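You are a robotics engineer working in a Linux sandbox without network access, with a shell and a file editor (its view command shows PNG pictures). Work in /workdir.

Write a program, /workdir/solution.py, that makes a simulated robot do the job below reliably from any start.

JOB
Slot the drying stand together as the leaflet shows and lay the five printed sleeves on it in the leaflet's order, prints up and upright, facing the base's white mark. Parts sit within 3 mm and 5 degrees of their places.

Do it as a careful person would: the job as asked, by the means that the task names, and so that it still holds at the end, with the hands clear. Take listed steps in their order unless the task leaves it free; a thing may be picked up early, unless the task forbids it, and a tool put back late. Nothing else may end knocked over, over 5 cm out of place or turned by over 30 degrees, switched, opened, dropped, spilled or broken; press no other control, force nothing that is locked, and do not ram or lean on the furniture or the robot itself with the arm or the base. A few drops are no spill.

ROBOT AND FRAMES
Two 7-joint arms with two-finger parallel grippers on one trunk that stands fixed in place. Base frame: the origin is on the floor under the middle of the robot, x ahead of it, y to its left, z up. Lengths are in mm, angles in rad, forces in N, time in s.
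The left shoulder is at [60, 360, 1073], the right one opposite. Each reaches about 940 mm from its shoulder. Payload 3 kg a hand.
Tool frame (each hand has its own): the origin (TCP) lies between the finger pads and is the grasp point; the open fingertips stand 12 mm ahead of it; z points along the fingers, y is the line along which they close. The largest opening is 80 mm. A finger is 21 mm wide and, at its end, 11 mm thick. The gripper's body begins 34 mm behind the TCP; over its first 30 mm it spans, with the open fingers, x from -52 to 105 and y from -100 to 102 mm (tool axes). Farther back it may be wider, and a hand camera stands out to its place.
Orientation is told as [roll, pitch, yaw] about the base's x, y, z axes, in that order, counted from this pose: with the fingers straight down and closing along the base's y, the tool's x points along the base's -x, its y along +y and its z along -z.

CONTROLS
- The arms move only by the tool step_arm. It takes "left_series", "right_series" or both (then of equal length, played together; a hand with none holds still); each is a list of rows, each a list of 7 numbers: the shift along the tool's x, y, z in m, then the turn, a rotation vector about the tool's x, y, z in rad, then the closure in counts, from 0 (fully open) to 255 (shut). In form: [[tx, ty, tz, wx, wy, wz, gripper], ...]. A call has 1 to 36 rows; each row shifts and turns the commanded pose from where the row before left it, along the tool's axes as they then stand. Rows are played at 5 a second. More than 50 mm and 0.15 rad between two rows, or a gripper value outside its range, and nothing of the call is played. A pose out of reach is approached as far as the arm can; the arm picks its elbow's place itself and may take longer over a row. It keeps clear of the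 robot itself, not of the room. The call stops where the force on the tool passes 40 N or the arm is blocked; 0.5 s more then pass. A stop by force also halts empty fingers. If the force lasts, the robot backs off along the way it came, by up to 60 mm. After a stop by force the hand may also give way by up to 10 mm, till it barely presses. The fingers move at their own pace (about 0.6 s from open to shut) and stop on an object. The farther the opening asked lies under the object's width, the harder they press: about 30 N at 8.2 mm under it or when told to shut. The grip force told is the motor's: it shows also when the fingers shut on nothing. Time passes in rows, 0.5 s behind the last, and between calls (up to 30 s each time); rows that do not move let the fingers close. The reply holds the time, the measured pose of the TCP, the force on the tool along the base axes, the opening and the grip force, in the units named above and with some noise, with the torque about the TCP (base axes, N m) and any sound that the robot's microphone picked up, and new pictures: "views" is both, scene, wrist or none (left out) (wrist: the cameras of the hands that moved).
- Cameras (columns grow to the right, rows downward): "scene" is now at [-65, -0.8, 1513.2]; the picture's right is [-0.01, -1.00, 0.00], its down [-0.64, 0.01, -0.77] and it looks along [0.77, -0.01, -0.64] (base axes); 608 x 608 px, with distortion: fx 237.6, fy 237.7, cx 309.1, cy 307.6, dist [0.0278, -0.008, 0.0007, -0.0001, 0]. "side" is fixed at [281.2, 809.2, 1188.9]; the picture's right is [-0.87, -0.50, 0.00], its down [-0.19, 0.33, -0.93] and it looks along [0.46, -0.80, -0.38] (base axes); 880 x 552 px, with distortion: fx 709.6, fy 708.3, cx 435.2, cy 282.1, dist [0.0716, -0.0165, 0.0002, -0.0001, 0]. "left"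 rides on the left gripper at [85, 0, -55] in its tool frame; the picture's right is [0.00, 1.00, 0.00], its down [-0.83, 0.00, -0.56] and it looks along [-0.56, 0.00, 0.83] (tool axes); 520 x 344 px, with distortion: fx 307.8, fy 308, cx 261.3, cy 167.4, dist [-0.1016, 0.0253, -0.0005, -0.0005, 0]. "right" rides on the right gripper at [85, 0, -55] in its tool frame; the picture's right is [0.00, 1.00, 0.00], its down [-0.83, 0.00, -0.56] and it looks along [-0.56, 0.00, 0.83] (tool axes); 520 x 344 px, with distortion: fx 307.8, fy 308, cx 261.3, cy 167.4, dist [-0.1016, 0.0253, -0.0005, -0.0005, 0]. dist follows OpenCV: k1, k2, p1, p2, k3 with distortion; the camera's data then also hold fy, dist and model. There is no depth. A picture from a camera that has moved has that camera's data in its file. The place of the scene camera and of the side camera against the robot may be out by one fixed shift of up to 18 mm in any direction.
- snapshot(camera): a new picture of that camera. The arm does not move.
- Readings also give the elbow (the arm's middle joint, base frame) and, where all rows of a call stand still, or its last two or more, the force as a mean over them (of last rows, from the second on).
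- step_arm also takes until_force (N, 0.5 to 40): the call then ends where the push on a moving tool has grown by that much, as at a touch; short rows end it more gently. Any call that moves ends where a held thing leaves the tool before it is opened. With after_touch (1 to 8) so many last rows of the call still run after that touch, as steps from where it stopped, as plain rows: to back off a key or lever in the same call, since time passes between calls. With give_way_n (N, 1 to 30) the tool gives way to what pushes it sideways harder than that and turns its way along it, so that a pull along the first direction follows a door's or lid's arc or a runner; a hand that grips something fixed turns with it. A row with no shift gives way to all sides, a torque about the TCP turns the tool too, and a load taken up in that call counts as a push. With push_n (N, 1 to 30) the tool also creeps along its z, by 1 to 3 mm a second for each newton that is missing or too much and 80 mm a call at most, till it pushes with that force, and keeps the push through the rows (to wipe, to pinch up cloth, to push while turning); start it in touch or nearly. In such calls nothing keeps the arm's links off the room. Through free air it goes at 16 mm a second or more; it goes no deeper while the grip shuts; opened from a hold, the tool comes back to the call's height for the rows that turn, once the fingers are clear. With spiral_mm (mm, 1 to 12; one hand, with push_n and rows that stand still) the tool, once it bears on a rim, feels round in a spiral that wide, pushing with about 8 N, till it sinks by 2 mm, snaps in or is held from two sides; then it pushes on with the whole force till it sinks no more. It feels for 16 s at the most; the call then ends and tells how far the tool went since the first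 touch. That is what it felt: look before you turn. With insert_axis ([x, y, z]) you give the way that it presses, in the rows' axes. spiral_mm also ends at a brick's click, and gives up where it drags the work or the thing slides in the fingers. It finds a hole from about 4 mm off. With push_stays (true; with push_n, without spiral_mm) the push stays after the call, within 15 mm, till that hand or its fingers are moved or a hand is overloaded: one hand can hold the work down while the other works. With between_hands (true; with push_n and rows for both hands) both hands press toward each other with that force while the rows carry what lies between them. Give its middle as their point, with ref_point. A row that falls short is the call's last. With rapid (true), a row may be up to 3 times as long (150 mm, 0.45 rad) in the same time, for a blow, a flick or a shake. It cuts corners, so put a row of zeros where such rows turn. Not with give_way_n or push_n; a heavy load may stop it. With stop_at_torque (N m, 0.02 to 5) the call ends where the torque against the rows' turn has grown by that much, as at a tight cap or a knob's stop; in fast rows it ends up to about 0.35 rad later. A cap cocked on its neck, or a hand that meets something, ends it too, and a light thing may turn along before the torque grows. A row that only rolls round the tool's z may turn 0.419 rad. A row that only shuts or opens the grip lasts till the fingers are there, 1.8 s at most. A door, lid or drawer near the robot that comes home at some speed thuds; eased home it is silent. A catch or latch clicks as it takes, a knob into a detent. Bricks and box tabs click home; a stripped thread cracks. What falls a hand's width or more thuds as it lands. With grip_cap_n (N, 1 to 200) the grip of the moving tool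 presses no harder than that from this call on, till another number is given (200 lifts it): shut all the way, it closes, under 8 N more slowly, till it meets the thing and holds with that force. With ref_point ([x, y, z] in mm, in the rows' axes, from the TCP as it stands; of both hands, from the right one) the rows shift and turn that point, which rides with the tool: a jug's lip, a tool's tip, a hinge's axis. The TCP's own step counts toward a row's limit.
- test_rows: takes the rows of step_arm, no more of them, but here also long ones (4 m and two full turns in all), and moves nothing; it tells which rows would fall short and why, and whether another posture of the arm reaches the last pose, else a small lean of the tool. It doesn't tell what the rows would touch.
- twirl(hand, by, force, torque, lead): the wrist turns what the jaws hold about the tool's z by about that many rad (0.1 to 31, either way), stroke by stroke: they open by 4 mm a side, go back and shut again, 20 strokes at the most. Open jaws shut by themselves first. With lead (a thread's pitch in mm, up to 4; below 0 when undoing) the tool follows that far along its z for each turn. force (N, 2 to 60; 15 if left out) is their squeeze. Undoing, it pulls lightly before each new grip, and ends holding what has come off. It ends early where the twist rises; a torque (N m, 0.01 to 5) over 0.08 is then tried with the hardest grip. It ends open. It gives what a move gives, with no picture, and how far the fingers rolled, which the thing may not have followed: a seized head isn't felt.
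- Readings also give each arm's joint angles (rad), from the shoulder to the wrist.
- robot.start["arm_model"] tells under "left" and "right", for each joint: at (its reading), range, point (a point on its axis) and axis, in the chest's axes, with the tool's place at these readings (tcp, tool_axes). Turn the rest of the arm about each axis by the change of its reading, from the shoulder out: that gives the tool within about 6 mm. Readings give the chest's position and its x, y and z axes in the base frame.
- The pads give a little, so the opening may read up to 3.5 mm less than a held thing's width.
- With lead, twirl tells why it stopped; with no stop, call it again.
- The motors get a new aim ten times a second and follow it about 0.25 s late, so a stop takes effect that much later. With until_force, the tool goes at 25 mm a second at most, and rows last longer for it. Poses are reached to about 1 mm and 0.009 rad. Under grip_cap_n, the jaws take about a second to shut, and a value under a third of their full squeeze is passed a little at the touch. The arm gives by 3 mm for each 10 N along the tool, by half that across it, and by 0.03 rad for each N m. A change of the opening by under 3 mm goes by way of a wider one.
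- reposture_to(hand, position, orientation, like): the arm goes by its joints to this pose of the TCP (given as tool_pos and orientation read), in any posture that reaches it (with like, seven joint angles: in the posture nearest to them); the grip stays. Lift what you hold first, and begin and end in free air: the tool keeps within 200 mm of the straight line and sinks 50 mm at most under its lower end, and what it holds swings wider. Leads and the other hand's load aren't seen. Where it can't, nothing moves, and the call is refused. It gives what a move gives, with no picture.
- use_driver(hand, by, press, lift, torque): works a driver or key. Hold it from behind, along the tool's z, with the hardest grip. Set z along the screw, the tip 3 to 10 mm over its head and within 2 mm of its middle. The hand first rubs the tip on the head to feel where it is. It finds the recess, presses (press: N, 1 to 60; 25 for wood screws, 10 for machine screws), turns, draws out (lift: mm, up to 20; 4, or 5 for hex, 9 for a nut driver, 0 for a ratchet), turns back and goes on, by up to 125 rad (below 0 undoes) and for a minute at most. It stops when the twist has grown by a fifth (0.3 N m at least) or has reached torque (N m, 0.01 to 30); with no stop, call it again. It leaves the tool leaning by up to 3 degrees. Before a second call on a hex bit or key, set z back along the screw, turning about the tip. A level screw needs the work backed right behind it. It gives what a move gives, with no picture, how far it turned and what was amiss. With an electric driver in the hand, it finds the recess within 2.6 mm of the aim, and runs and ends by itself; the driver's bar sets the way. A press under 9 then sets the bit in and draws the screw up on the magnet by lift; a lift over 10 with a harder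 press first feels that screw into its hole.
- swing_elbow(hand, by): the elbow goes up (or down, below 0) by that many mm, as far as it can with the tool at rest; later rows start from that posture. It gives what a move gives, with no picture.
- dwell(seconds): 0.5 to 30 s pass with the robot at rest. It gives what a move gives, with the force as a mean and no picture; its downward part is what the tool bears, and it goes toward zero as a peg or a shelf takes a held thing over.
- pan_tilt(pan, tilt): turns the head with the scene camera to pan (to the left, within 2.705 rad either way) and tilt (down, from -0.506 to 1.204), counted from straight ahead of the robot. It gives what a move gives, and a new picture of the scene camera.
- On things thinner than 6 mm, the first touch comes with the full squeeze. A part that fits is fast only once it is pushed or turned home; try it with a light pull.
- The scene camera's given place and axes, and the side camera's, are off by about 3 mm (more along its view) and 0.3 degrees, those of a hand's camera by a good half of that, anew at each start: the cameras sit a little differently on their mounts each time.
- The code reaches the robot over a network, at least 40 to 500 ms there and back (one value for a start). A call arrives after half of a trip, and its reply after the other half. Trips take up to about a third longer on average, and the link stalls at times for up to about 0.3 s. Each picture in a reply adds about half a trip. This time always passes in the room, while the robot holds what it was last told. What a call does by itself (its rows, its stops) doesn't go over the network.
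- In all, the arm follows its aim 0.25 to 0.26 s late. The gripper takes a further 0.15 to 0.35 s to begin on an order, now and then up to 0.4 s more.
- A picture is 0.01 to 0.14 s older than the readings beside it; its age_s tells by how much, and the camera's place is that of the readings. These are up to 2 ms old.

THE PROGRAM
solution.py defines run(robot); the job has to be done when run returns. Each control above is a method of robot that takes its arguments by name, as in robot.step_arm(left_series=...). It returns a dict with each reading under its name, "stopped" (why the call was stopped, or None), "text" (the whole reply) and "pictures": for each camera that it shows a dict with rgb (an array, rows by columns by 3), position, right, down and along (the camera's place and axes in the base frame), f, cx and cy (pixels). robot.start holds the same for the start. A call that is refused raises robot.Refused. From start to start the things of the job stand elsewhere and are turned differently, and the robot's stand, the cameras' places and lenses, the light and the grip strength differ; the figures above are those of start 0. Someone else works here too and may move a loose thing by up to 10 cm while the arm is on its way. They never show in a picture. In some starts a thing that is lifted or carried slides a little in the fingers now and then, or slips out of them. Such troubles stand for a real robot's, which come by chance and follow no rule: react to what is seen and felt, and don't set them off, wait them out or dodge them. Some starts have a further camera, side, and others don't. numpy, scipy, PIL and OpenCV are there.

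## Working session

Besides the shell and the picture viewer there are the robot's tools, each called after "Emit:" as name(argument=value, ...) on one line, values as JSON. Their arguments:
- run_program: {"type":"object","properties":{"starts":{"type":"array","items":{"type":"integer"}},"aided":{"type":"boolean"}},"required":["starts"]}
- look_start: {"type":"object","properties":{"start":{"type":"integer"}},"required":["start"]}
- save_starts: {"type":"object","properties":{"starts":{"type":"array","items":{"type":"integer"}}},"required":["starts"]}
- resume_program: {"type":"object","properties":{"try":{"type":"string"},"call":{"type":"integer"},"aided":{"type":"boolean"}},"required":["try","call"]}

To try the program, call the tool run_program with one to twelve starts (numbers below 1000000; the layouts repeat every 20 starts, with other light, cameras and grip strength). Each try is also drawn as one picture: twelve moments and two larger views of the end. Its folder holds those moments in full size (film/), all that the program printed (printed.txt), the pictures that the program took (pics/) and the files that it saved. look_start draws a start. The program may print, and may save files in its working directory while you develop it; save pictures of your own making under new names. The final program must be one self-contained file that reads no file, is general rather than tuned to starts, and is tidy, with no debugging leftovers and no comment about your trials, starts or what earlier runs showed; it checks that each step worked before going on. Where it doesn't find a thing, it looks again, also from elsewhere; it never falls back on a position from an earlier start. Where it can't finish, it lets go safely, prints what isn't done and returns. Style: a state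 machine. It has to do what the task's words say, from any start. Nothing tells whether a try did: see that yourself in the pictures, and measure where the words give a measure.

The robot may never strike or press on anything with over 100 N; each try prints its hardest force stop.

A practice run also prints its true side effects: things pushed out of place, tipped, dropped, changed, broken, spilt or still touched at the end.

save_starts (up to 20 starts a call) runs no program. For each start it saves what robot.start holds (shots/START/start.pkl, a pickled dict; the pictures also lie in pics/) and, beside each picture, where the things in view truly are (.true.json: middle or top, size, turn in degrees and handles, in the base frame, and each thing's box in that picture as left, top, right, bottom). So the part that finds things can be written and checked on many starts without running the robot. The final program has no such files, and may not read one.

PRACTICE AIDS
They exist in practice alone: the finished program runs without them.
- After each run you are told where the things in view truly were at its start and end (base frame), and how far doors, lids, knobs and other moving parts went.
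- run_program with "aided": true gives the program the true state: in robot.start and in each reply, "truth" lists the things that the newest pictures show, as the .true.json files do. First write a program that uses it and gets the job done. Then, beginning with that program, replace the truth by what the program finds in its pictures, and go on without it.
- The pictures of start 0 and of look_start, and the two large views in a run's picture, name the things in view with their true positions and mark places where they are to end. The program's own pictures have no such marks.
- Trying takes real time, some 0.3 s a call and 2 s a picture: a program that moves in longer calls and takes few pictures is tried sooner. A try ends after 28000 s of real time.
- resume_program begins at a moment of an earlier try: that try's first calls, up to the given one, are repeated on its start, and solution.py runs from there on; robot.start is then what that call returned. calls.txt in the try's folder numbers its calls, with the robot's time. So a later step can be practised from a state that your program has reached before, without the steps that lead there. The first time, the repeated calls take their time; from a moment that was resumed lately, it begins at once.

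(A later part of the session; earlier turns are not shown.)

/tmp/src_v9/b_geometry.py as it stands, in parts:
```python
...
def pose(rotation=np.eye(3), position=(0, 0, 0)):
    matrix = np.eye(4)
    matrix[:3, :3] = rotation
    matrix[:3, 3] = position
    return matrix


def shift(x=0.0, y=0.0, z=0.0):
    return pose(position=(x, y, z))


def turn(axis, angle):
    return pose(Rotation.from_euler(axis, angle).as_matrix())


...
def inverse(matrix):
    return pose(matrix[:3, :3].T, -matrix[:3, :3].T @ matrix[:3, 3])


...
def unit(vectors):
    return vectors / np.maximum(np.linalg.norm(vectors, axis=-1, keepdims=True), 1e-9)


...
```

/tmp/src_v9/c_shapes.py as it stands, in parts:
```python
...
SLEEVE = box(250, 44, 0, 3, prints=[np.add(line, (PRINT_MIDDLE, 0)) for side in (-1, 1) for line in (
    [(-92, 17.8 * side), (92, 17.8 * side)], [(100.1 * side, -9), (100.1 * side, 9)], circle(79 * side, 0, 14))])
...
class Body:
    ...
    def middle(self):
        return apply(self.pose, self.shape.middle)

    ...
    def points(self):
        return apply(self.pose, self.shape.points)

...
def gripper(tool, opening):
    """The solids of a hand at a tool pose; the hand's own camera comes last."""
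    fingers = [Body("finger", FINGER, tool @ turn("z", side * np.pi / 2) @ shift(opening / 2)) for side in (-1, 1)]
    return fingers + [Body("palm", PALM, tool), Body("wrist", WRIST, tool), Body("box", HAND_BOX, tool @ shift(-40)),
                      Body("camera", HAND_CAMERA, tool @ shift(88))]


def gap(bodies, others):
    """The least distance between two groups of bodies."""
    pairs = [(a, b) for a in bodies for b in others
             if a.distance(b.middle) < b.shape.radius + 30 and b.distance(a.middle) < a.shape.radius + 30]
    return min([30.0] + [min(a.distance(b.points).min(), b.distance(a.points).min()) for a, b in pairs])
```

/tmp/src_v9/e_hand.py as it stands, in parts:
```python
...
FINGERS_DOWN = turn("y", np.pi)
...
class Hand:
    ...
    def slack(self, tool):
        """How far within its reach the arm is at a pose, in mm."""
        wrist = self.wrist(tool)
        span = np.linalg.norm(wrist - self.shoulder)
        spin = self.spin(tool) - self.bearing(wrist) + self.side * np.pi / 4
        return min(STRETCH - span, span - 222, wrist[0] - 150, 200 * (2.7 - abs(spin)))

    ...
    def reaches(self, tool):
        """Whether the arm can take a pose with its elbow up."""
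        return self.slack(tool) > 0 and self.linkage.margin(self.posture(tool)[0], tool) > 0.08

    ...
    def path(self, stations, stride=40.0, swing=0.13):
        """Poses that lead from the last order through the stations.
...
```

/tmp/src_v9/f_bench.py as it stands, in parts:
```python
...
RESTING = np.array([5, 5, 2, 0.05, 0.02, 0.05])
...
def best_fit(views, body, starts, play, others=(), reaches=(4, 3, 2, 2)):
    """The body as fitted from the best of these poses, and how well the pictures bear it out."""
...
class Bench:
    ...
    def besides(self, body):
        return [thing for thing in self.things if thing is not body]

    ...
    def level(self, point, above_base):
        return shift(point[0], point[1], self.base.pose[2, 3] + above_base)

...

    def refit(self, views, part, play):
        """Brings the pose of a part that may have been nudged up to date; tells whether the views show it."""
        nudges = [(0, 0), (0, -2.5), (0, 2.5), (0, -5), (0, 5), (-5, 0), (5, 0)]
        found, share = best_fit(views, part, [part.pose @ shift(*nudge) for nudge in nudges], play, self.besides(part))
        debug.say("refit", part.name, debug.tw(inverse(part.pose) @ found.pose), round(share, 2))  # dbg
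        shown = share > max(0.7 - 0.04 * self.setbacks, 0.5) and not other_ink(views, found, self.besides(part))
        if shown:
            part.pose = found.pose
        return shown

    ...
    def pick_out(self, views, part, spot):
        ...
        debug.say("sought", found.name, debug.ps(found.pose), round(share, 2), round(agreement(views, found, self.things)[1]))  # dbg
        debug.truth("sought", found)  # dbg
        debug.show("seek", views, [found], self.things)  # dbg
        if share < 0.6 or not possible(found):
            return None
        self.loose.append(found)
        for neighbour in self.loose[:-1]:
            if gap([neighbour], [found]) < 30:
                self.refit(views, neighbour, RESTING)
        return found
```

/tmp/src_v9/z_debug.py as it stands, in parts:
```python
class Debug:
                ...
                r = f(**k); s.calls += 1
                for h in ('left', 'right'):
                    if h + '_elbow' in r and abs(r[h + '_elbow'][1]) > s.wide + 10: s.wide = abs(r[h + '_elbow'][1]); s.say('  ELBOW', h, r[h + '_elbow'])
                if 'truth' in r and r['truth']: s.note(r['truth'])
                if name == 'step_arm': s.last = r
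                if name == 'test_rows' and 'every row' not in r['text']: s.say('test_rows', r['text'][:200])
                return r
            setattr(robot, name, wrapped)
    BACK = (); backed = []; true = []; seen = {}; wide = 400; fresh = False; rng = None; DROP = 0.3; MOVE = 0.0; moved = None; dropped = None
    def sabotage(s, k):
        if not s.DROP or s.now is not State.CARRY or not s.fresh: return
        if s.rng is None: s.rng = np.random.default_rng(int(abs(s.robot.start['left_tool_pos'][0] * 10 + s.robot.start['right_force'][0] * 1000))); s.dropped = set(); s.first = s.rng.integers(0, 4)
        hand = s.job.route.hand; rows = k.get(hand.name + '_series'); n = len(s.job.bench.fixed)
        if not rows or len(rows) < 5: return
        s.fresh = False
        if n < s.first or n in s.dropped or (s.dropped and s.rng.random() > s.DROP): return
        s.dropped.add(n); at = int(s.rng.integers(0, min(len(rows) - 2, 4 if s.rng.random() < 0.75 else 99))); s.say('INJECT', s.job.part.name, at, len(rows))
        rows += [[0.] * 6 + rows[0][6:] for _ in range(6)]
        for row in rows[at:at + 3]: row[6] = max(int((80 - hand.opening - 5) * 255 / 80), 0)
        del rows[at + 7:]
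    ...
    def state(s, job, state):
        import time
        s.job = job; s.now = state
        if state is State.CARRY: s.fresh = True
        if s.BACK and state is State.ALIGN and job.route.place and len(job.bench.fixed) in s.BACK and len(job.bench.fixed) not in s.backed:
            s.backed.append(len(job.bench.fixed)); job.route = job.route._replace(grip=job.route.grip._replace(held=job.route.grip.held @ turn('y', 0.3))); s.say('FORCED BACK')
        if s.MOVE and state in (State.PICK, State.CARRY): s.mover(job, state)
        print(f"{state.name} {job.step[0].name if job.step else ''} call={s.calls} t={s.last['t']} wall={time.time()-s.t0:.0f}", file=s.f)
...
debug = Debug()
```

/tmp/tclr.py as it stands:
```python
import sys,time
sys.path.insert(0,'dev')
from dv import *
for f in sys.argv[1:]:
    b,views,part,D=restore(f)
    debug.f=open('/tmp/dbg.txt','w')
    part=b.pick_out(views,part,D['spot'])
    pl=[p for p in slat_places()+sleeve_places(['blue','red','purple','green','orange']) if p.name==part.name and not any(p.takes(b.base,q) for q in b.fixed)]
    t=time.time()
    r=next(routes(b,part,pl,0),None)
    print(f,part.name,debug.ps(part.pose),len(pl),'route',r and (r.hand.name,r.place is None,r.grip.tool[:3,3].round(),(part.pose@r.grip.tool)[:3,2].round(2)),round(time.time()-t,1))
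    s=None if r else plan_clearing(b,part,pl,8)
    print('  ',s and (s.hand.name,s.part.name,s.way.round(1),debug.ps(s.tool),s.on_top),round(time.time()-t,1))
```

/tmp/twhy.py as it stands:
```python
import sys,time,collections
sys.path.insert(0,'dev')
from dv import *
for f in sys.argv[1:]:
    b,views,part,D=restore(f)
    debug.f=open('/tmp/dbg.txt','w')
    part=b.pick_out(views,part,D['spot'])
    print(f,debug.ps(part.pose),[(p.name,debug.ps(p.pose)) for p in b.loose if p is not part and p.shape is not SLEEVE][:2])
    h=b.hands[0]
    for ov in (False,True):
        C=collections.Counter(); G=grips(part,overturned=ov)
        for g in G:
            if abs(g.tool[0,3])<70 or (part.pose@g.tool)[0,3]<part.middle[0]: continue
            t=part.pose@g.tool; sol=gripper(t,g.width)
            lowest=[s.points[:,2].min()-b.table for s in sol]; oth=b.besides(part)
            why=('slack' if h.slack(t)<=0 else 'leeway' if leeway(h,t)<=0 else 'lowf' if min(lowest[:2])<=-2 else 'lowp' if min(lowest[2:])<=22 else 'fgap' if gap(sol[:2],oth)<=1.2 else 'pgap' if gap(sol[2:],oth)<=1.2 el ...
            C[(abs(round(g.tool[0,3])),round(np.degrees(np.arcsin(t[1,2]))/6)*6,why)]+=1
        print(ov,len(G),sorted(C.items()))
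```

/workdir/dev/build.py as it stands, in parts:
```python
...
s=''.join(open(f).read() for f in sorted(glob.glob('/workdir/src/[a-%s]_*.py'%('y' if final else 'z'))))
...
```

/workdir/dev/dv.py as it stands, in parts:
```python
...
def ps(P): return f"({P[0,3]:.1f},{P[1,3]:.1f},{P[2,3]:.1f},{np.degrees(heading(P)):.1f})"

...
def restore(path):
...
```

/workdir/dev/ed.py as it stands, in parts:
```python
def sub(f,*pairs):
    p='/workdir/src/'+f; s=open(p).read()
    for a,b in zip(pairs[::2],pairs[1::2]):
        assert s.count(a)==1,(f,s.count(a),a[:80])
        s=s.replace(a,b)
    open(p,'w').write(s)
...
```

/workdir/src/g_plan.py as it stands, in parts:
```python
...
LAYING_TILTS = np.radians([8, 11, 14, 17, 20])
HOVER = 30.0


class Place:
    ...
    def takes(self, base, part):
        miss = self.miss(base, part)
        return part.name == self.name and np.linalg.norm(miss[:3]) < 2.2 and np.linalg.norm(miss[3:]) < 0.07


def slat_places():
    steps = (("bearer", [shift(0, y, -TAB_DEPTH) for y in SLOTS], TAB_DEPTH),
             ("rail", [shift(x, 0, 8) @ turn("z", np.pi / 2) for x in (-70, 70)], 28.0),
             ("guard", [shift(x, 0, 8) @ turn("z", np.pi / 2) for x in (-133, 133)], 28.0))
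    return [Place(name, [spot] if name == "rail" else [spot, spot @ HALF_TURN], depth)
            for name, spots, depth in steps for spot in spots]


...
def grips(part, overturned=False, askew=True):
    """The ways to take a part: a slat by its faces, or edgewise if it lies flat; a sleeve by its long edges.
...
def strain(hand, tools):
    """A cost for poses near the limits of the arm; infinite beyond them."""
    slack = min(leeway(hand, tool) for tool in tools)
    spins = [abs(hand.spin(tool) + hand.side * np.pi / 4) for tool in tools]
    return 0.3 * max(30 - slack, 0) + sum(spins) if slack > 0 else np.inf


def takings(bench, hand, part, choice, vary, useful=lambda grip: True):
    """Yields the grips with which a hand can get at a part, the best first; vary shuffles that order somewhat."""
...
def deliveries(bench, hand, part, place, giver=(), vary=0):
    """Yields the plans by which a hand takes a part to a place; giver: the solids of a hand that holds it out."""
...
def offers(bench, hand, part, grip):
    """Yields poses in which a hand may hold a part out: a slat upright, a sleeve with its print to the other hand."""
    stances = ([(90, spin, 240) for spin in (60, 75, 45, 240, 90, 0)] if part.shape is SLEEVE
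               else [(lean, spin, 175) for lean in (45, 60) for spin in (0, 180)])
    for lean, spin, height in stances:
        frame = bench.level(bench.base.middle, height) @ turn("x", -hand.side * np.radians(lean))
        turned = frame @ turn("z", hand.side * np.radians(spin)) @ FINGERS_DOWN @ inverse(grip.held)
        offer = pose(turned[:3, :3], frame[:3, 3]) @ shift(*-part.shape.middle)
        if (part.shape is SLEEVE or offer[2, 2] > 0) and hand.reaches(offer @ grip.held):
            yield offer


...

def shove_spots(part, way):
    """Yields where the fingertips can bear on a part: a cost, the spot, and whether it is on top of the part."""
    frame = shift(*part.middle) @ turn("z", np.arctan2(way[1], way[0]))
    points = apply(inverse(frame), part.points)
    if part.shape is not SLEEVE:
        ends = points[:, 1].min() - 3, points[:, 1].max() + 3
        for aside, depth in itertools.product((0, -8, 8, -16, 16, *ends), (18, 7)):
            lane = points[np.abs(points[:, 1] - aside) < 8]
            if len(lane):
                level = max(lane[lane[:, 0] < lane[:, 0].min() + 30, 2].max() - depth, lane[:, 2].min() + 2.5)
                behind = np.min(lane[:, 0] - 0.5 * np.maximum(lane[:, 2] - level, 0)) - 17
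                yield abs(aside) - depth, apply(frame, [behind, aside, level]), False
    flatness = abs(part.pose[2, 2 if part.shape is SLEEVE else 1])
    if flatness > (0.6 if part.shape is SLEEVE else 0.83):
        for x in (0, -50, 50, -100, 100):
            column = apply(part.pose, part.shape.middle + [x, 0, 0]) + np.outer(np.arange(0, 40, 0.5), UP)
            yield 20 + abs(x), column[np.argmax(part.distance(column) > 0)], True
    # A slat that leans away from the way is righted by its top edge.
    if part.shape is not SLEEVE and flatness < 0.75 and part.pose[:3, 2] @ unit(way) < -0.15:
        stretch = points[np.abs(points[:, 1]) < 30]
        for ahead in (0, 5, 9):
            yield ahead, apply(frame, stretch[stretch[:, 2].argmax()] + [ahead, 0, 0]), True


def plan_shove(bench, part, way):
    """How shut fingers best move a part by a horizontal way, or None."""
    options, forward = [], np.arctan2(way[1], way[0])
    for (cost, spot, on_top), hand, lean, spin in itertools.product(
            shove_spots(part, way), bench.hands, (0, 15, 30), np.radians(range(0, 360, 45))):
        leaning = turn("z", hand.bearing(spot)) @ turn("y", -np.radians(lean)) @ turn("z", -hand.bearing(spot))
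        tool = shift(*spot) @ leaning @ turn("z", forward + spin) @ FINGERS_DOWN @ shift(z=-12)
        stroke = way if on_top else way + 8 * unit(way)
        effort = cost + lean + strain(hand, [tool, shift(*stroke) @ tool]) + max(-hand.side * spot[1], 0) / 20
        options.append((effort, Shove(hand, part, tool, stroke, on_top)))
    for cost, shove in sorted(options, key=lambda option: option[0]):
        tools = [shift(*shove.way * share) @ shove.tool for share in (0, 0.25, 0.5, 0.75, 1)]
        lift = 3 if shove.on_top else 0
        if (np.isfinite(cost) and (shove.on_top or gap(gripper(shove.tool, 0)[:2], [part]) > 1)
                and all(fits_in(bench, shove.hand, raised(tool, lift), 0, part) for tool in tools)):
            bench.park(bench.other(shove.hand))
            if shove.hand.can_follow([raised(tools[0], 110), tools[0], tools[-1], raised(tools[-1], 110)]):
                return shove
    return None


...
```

```bash
cd /workdir; python3 /tmp/twhy.py runs/043_start183/d0156_seek.pkl | tail -1; cat > /tmp/tsh.py <<'E'
import sys,time,collections
sys.path.insert(0,'dev')
from dv import *
b,views,part,D=restore(sys.argv[1]); debug.f=open('/tmp/dbg.txt','w')
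part=b.pick_out(views,part,D['spot'])
print([(p.name,debug.ps(p.pose)) for p in b.loose if p.shape is not SLEEVE])
way=np.array([float(sys.argv[2]),float(sys.argv[3]),0.])
for cost,spot,top in shove_spots(part,way):
    res=[]
    for spin in (0,45,90,180,270):
        tool=shift(*spot)@turn('z',np.radians(spin))@FINGERS_DOWN@shift(z=-12)
        st=way+8*unit(way); r=[]
        for sh in (0,.5,1):
            t=shift(*st*sh)@tool; sol=gripper(t,0)
            r.append((round(gap(sol[:2],b.besides(part))),round(gap(sol[2:],b.besides(part))),round(gap(sol[2:],[part]))))
        res.append((spin,round(gap(gripper(tool,0)[:2],[part])),np.min(r,0).tolist(),round(strain(b.hands[0],[tool]),0)))
    print(round(cost),spot.round(1),top,res)
E
python3 /tmp/tsh.py runs/043_start183/d0094_seek.pkl -50 0
```

```text
True 952 [((80, 0, 'fgap'), 12), ((80, 0, 'slack'), 2), ((80, 6, 'fgap'), 4), ((80, 6, 'slack'), 4), ((80, 12, 'fgap'), 20), ((80, 18, 'fgap'), 24), ((80, 18, 'slack'), 4), ((80, 30, 'fgap'), 2), ((80, 30, 'lowp'), 18), ((80, 30, 'slack'), 8), ((80, 36, 'lowp'), 24), ((80, 36, 'slack'), 18), ((80, 42, 'lowp'), 8), ((80, 42, 'slack'), 8), ((80, 48, 'lowp'), 8), ((80, 48, 'slack'), 4), ((115, 0, 'ok'), 2), ((115, 0, 'pgap'), 5), ((115, 0, 'roomy'), 3), ((115, 0, 'slack'), 4), ((115, 6, 'roomy'), 1), ((115, 6, 'self'), 3), ((115, 6, 'slack'), 4), ((115, 12, 'ok'), 4), ((115, 12, 'pgap'), 6), ((115, 12, 'roomy'), 6), ((115, 12, 'slack'), 4), ((115, 18, 'ok'), 4), ((115, 18, 'pgap'), 4), ((115, 18, 'roomy'), 6), ((115, 18, 'self'), 2), ((115, 18, 'slack'), 12), ((115, 30, 'lowp'), 14), ((115, 30, 'pgap'), 1), ((115, 30, 'roomy'), 1), ((115, 30, 'slack'), 12), ((115, 36, 'lowp'), 18), ((115, 36, 'slack'), 24), ((115, 42, 'lowp'), 8), ((115, 42, 'slack'), 8), ((115, 48, 'lowp'),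 2), ((115, 48, 'slack'), 10)]
[('guard', '(621.3,331.1,747.9|-0.2,0.4)'), ('guard', '(621.4,367.2,747.8|-0.2,0.3)'), ('rail', '(621.5,295.5,748.4|-0.2,0.1)'), ('rail', '(621.3,259.5,748.5|-0.2,0.1)'), ('bearer', '(621.1,223.5,748.1|-0.2,0.2)'), ('bearer', '(620.7,187.2,748.4|-0.2,9.2)'), ('bearer', '(624.8,147.7,757.8|179.8,52.8)')]
-18 [798.9 166.6 765.7] False [(0, 15, [-2, 8, 22], np.float64(2.0)), (45, 4, [-2, -3, 22], np.float64(3.0)), (90, 5, [8, -15, 22], np.float64(6.0)), (180, 15, [-2, -4, 22], np.float64(3.0)), (270, 5, [8, -15, 22], np.float64(2.0))]
-7 [793.4 166.6 776.7] False [(0, 10, [3, 19, 30], np.float64(1.0)), (45, 4, [2, 0, 30], np.float64(2.0)), (90, 4, [10, -6, 30], np.float64(6.0)), (180, 10, [3, 0, 30], np.float64(2.0)), (270, 4, [10, -6, 30], np.float64(1.0))]
-10 [798.5 174.6 772. ] False [(0, 15, [-6, 14, 28], np.float64(1.0)), (45, 4, [-5, -3, 28], np.float64(2.0)), (90, 5, [1, -10, 28], np.float64(5.0)), (180, 15, [-6, 0, 28], np.float64(2.0)), (270, 5, [1, -10, 28], np.float64(1.0))]
1 [793.  174.6 783. ] False [(0, 10, [-1, 25, 30], np.float64(1.0)), (45, 3, [-3, 3, 30], np.float64(2.0)), (90, 5, [3, -5, 30], np.float64(6.0)), (180, 10, [-1, -2, 30], np.float64(2.0)), (270, 5, [3, -5, 30], np.float64(1.0))]
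-10 [798.9 158.6 758.4] False [(0, 15, [2, 0, 14], np.float64(3.0)), (45, 4, [3, -3, 14], np.float64(4.0)), (90, 4, [15, -15, 14], np.float64(7.0)), (180, 15, [2, -12, 14], np.float64(4.0)), (270, 4, [15, -15, 14], np.float64(3.0))]
1 [793.4 158.6 769.4] False [(0, 10, [7, 12, 25], np.float64(1.0)), (45, 3, [7, -2, 25], np.float64(2.0)), (90, 4, [16, -10, 25], np.float64(7.0)), (180, 10, [7, -1, 25], np.float64(2.0)), (270, 4, [16, -10, 25], np.float64(1.0))]
-2 [796.8 182.6 775.4] False [(0, 13, [-9, 18, 30], np.float64(1.0)), (45, 5, [-9, -2, 30], np.float64(2.0)), (90, 6, [-5, -8, 30], np.float64(5.0)), (180, 13, [-9, -8, 30], np.float64(2.0)), (270, 6, [-5, -8, 30], np.float64(1.0))]
9 [793.  182.6 783. ] False [(0, 10, [-8, 25, 30], np.float64(1.0)), (45, 3, [-8, 3, 30], np.float64(2.0)), (90, 5, [-4, -5, 30], np.float64(5.0)), (180, 10, [-8, -1, 30], np.float64(2.0)), (270, 5, [-4, -5, 30], np.float64(1.0))]
-2 [797.  150.6 756.7] False [(0, 14, [8, 2, 12], np.float64(3.0)), (45, 4, [10, -3, 12], np.float64(4.0)), (90, 4, [23, -14, 12], np.float64(7.0)), (180, 14, [8, -14, 12], np.float64(4.0)), (270, 4, [23, -14, 14], np.float64(3.0))]
9 [793.4 150.6 764. ] False [(0, 10, [12, 6, 20], np.float64(2.0)), (45, 4, [13, -1, 20], np.float64(2.0)), (90, 4, [23, -10, 20], np.float64(7.0)), (180, 10, [12, -6, 20], np.float64(3.0)), (270, 4, [23, -10, 21], np.float64(2.0))]
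7 [791.9 191.8 782.6] False [(0, 8, [-7, 24, 30], np.float64(1.0)), (45, 6, [-8, 4, 30], np.float64(2.0)), (90, 4, [-8, -3, 30], np.float64(4.0)), (180, 8, [-7, -1, 30], np.float64(2.0)), (270, 4, [-8, -3, 30], np.float64(1.0))]
18 [791.9 191.8 782.6] False [(0, 8, [-7, 24, 30], np.float64(1.0)), (45, 6, [-8, 4, 30], np.float64(2.0)), (90, 4, [-8, -3, 30], np.float64(4.0)), (180, 8, [-7, -1, 30], np.float64(2.0)), (270, 4, [-8, -3, 30], np.float64(1.0))]
7 [704.5 141.8 757.9] False [(0, -3, [17, 8, 14], np.float64(1.0)), (45, -4, [19, 8, 14], np.float64(2.0)), (90, 1, [30, 8, 14], np.float64(10.0)), (180, -3, [17, 8, 14], np.float64(2.0)), (270, 1, [30, 14, 21], np.float64(1.0))]
18 [704.5 141.8 757.9] False [(0, -3, [17, 8, 14], np.float64(1.0)), (45, -4, [19, 8, 14], np.float64(2.0)), (90, 1, [30, 8, 14], np.float64(10.0)), (180, -3, [17, 8, 14], np.float64(2.0)), (270, 1, [30, 14, 21], np.float64(1.0))]
```

```bash
cd /workdir; cat > /tmp/tps.py <<'E'
import sys,time,collections
sys.path.insert(0,'dev')
from dv import *
b,views,part,D=restore(sys.argv[1]); debug.f=open('/tmp/dbg.txt','w')
part=b.pick_out(views,part,D['spot'])
pl=[p for p in slat_places() if p.name==part.name and not any(p.takes(b.base,q) for q in b.fixed)]
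h=b.hands[0]; o=b.hands[1]
for g in itertools.islice(takings(b,h,part,grips(part,overturned=True),0),6):
    print(g.tool[:3,3].round(),g.tool[:3,0].round(2),g.tool[:3,2].round(2),round(g.cost))
    for lean in (30,45,60,75):
      for spin in (0,180,45,-45,135,225):
        frame=b.level(b.base.middle,175)@turn('x',-h.side*np.radians(lean))
        turned=frame@turn('z',h.side*np.radians(spin))@FINGERS_DOWN@inverse(g.held)
        offer=pose(turned[:3,:3],frame[:3,3])@shift(*-part.shape.middle)
        if offer[2,2]<=0: continue
        before,part.pose=part.pose,offer
        giver=gripper(offer@g.held,g.width+8)
        w=any(next(deliveries(b,o,part,p,giver),None) for p in pl)
        part.pose=before
        print('    ',lean,spin,'up',offer[:3,2].round(2),'reach',h.reaches(offer@g.held),round(h.slack(offer@g.held)),'taken',w)
E
python3 /tmp/tps.py runs/043_start183/d0156_seek.pkl | head -60
```

```text
[-115.    0.   30.] [ 0.99 -0.11 -0.04] [-0.12 -0.93 -0.34] 104
     30 180 up [-0.04 -0.64  0.76] reach True 201 taken True
     30 135 up [-0.69 -0.38  0.61] reach False 16 taken True
     30 225 up [ 0.63 -0.43  0.64] reach True 187 taken True
     45 180 up [-0.04 -0.42  0.9 ] reach False 194 taken True
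     45 135 up [-0.69 -0.21  0.69] reach False 12 taken True
     45 225 up [ 0.63 -0.25  0.73] reach True 218 taken True
     60 180 up [-0.04 -0.18  0.98] reach False 190 taken True
     60 135 up [-0.69 -0.02  0.72] reach False 12 taken True
     60 225 up [ 0.63 -0.05  0.77] reach True 243 taken True
     75 180 up [-0.04  0.08  1.  ] reach False 186 taken True
     75 135 up [-0.69  0.16  0.7 ] reach False 14 taken True
     75 225 up [0.63 0.15 0.76] reach True 223 taken True
[-115.    0.   30.] [ 0.97 -0.23 -0.08] [-0.24 -0.91 -0.33] 111
     30 180 up [-0.08 -0.65  0.76] reach True 203 taken True
     30 135 up [-0.72 -0.36  0.59] reach False 18 taken True
     30 225 up [ 0.61 -0.46  0.65] reach True 183 taken True
     45 180 up [-0.08 -0.43  0.9 ] reach False 197 taken True
     45 135 up [-0.72 -0.19  0.66] reach False 16 taken True
     45 225 up [ 0.61 -0.28  0.75] reach True 212 taken True
     60 180 up [-0.08 -0.18  0.98] reach False 194 taken True
     60 135 up [-0.72 -0.02  0.69] reach False 17 taken True
     60 225 up [ 0.61 -0.07  0.79] reach True 235 taken True
     75 180 up [-0.08  0.08  0.99] reach False 191 taken True
     75 135 up [-0.72  0.16  0.67] reach False 19 taken True
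     75 225 up [0.61 0.13 0.78] reach True 232 taken True
[-115.    4.   30.] [ 0.99 -0.11 -0.04] [-0.12 -0.93 -0.34] 113
     30 180 up [-0.04 -0.64  0.76] reach True 200 taken True
     30 135 up [-0.69 -0.38  0.61] reach False 14 taken True
     30 225 up [ 0.63 -0.43  0.64] reach True 189 taken True
     45 180 up [-0.04 -0.42  0.9 ] reach False 193 taken True
     45 135 up [-0.69 -0.21  0.69] reach False 10 taken True
     45 225 up [ 0.63 -0.25  0.73] reach True 221 taken True
     60 180 up [-0.04 -0.18  0.98] reach False 188 taken True
     60 135 up [-0.69 -0.02  0.72] reach False 11 taken True
     60 225 up [ 0.63 -0.05  0.77] reach True 239 taken True
     75 180 up [-0.04  0.08  1.  ] reach False 185 taken True
     75 135 up [-0.69  0.16  0.7 ] reach False 12 taken True
     75 225 up [0.63 0.15 0.76] reach True 220 taken True
[-115.    4.   30.] [ 0.97 -0.23 -0.08] [-0.24 -0.91 -0.33] 120
     30 180 up [-0.08 -0.65  0.76] reach True 202 taken True
     30 135 up [-0.72 -0.36  0.59] reach False 17 taken True
     30 225 up [ 0.61 -0.46  0.65] reach True 186 taken True
     45 180 up [-0.08 -0.43  0.9 ] reach False 196 taken True
     45 135 up [-0.72 -0.19  0.66] reach False 14 taken True
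     45 225 up [ 0.61 -0.28  0.75] reach True 215 taken True
     60 180 up [-0.08 -0.18  0.98] reach False 193 taken True
     60 135 up [-0.72 -0.02  0.69] reach False 15 taken True
     60 225 up [ 0.61 -0.07  0.79] reach True 239 taken True
     75 180 up [-0.08  0.08  0.99] reach False 190 taken True
     75 135 up [-0.72  0.16  0.67] reach False 18 taken True
     75 225 up [0.61 0.13 0.78] reach True 228 taken True
[-115.    0.   30.] [ 0.99 -0.11 -0.06] [-0.12 -0.88 -0.47] 128
     30 180 up [-0.06 -0.53  0.85] reach True 201 taken True
     30 45 up [-0.58  0.81  0.07] reach True 133 taken True
     30 -45 up [0.66 0.74 0.11] reach True 61 taken False
     30 135 up [-0.66 -0.27  0.7 ] reach False 15 taken True
     30 225 up [ 0.58 -0.34  0.74] reach True 187 taken True
     45 180 up [-0.06 -0.29  0.95] reach False 194 taken True
     45 135 up [-0.66 -0.08  0.74] reach False 12 taken True
```

```bash
cd /workdir; python3 - <<'E'
import sys; sys.path.insert(0,'dev')
from ed import *
sub('g_plan.py','''               else [(lean, spin, 175) for lean in (45, 60) for spin in (0, 180)])
''','''               else [(lean, spin, 175) for lean in (45, 60, 30) for spin in (0, 180)] + [(45, 210, 175), (45, 30, 175)])
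''',
'''def shove_spots(part, way):
''','''def shove_spots(bench, part, way):
''',
'''            if len(lane):
                level = max(lane[lane[:, 0] < lane[:, 0].min() + 30, 2].max() - depth, lane[:, 2].min() + 2.5)
''','''            if len(lane):
                level = max(lane[lane[:, 0] < lane[:, 0].min() + 30, 2].max() - depth, lane[:, 2].min() + 2.5, lowest)
''',
'''        ends = points[:, 1].min() - 3, points[:, 1].max() + 3
''','''        ends = points[:, 1].min() - 3, points[:, 1].max() + 3
        # The fingertips keep above the rack's teeth if the part stands out over them.
        lowest = min(bench.table + TEETH_HEIGHT + 3 - part.middle[2], points[:, 2].max() - 6)
''',
'''            shove_spots(part, way), bench.hands''','''            shove_spots(bench, part, way), bench.hands''',
'''HOVER = 30.0
''','''HOVER = 30.0
TEETH_HEIGHT = 18.0
''')
E
awk 'length>120' src/g_plan.py | grep -v dbg
(for f in runs/043_start183/d0094_seek.pkl runs/043_start183/d0156_seek.pkl runs/043_start183/d0239_seek.pkl runs/041_start160/d0152_seek.pkl runs/042_start164/d0259_seek.pkl runs/043_start186/d0093_seek.pkl runs/043_start187/d0121_seek.pkl; do python3 /tmp/tclr.py $f & done; wait); nproc
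```

```text
runs/043_start183/d0156_seek.pkl bearer (674.9,147.6,757.7|179.8,52.5) 3 route ('left', True, array([-115.,    0.,   30.]), array([ 0.12,  0.3 , -0.95])) 10.6
   None 10.6
runs/041_start160/d0152_seek.pkl bearer (763.3,270.6,757.3|0.1,52.7) 1 route None 3.8
   ('left', 'bearer', array([  0.1, -38. ,   0. ]), '(612.2,333.2,783.6|-179.9,180.0)', False) 13.8
runs/043_start186/d0093_seek.pkl bearer (677.3,201.3,758.1|-176.5,53.0) 3 route None 8.9
   ('left', 'bearer', array([-57.9,  -3.6,  -0. ]), '(755.6,200.4,773.5|93.5,180.0)', False) 34.0
runs/043_start187/d0121_seek.pkl bearer (579.4,186.6,757.6|-179.3,52.9) 2 route None 5.8
   ('left', 'bearer', array([-58. ,  -0.7,  -0. ]), '(747.6,207.6,788.7|135.7,180.0)', False) 24.0
runs/043_start183/d0094_seek.pkl bearer (624.8,147.7,757.8|179.8,52.8) 3 route None 8.3
   ('left', 'bearer', array([-58. ,   0.2,  -0. ]), '(702.9,141.7,773.1|89.8,180.0)', False) 27.5
runs/043_start183/d0239_seek.pkl bearer (682.7,147.5,756.5|-1.2,52.8) 3 route None 7.1
   ('left', 'bearer', array([-38. ,   0.8,   0. ]), '(759.8,140.2,773.1|178.8,180.0)', False) 20.3
runs/042_start164/d0259_seek.pkl guard (676.8,473.6,756.5|0.5,42.8) 2 route None 18.4
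   ('left', 'guard', array([-0.3, 38. , -0. ]), '(676.9,454.0,772.8|90.5,180.0)', False) 42.1
2
```

```bash
cd /workdir; python3 - <<'E'
import sys; sys.path.insert(0,'dev')
from ed import *
sub('f_bench.py','''    def refit(self, views, part, play):
''','''    def refit(self, views, part, play, leans=()):
''','''        nudges = [(0, 0), (0, -2.5), (0, 2.5), (0, -5), (0, 5), (-5, 0), (5, 0)]
        found, share = best_fit(views, part, [part.pose @ shift(*nudge) for nudge in nudges], play, self.besides(part))
''','''        nudges = [shift(x, y) for x, y in ((0, 0), (0, -2.5), (0, 2.5), (0, -5), (0, 5), (-5, 0), (5, 0))]
        nudges += [turn("x", lean) for lean in leans]
        found, share = best_fit(views, part, [part.pose @ nudge for nudge in nudges], play, self.besides(part))
''','''                self.refit(views, neighbour, RESTING)
''','''                self.refit(views, neighbour, RESTING, leans=(-0.16, 0.16))
''')
sub('z_debug.py','''s.first = s.rng.integers(0, 4)''','''s.first = s.rng.integers(0, 4) * (not s.SLATS_ONLY)''',
'''4 if s.rng.random() < 0.75 else 99''','''2 if s.SLATS_ONLY else 4 if s.rng.random() < 0.75 else 99''',
'''    BACK = ();''','''    SLATS_ONLY = True; BACK = ();''','DROP = 0.3;','DROP = 0.6;',
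'''        s.job = job; s.now = state
''','''        s.job = job; s.now = state
        if s.SLATS_ONLY: job.places = job.places[:7]
''')
E
(for f in runs/042_start164/d0259_seek.pkl; do python3 /tmp/tclr.py $f & done; wait); grep refit /tmp/dbg.txt; python3 dev/build.py
```

```text
runs/042_start164/d0259_seek.pkl guard (676.8,473.6,756.5|0.5,42.8) 2 route None 0.7
   ('left', 'guard', array([-58. ,  -0.5,  -0. ]), '(837.5,494.0,785.7|90.5,180.0)', False) 1.9
   refit guard [-0.17 1.35 0.08|-7.62 -0.01 0.03] 0.81
2236 lines
```

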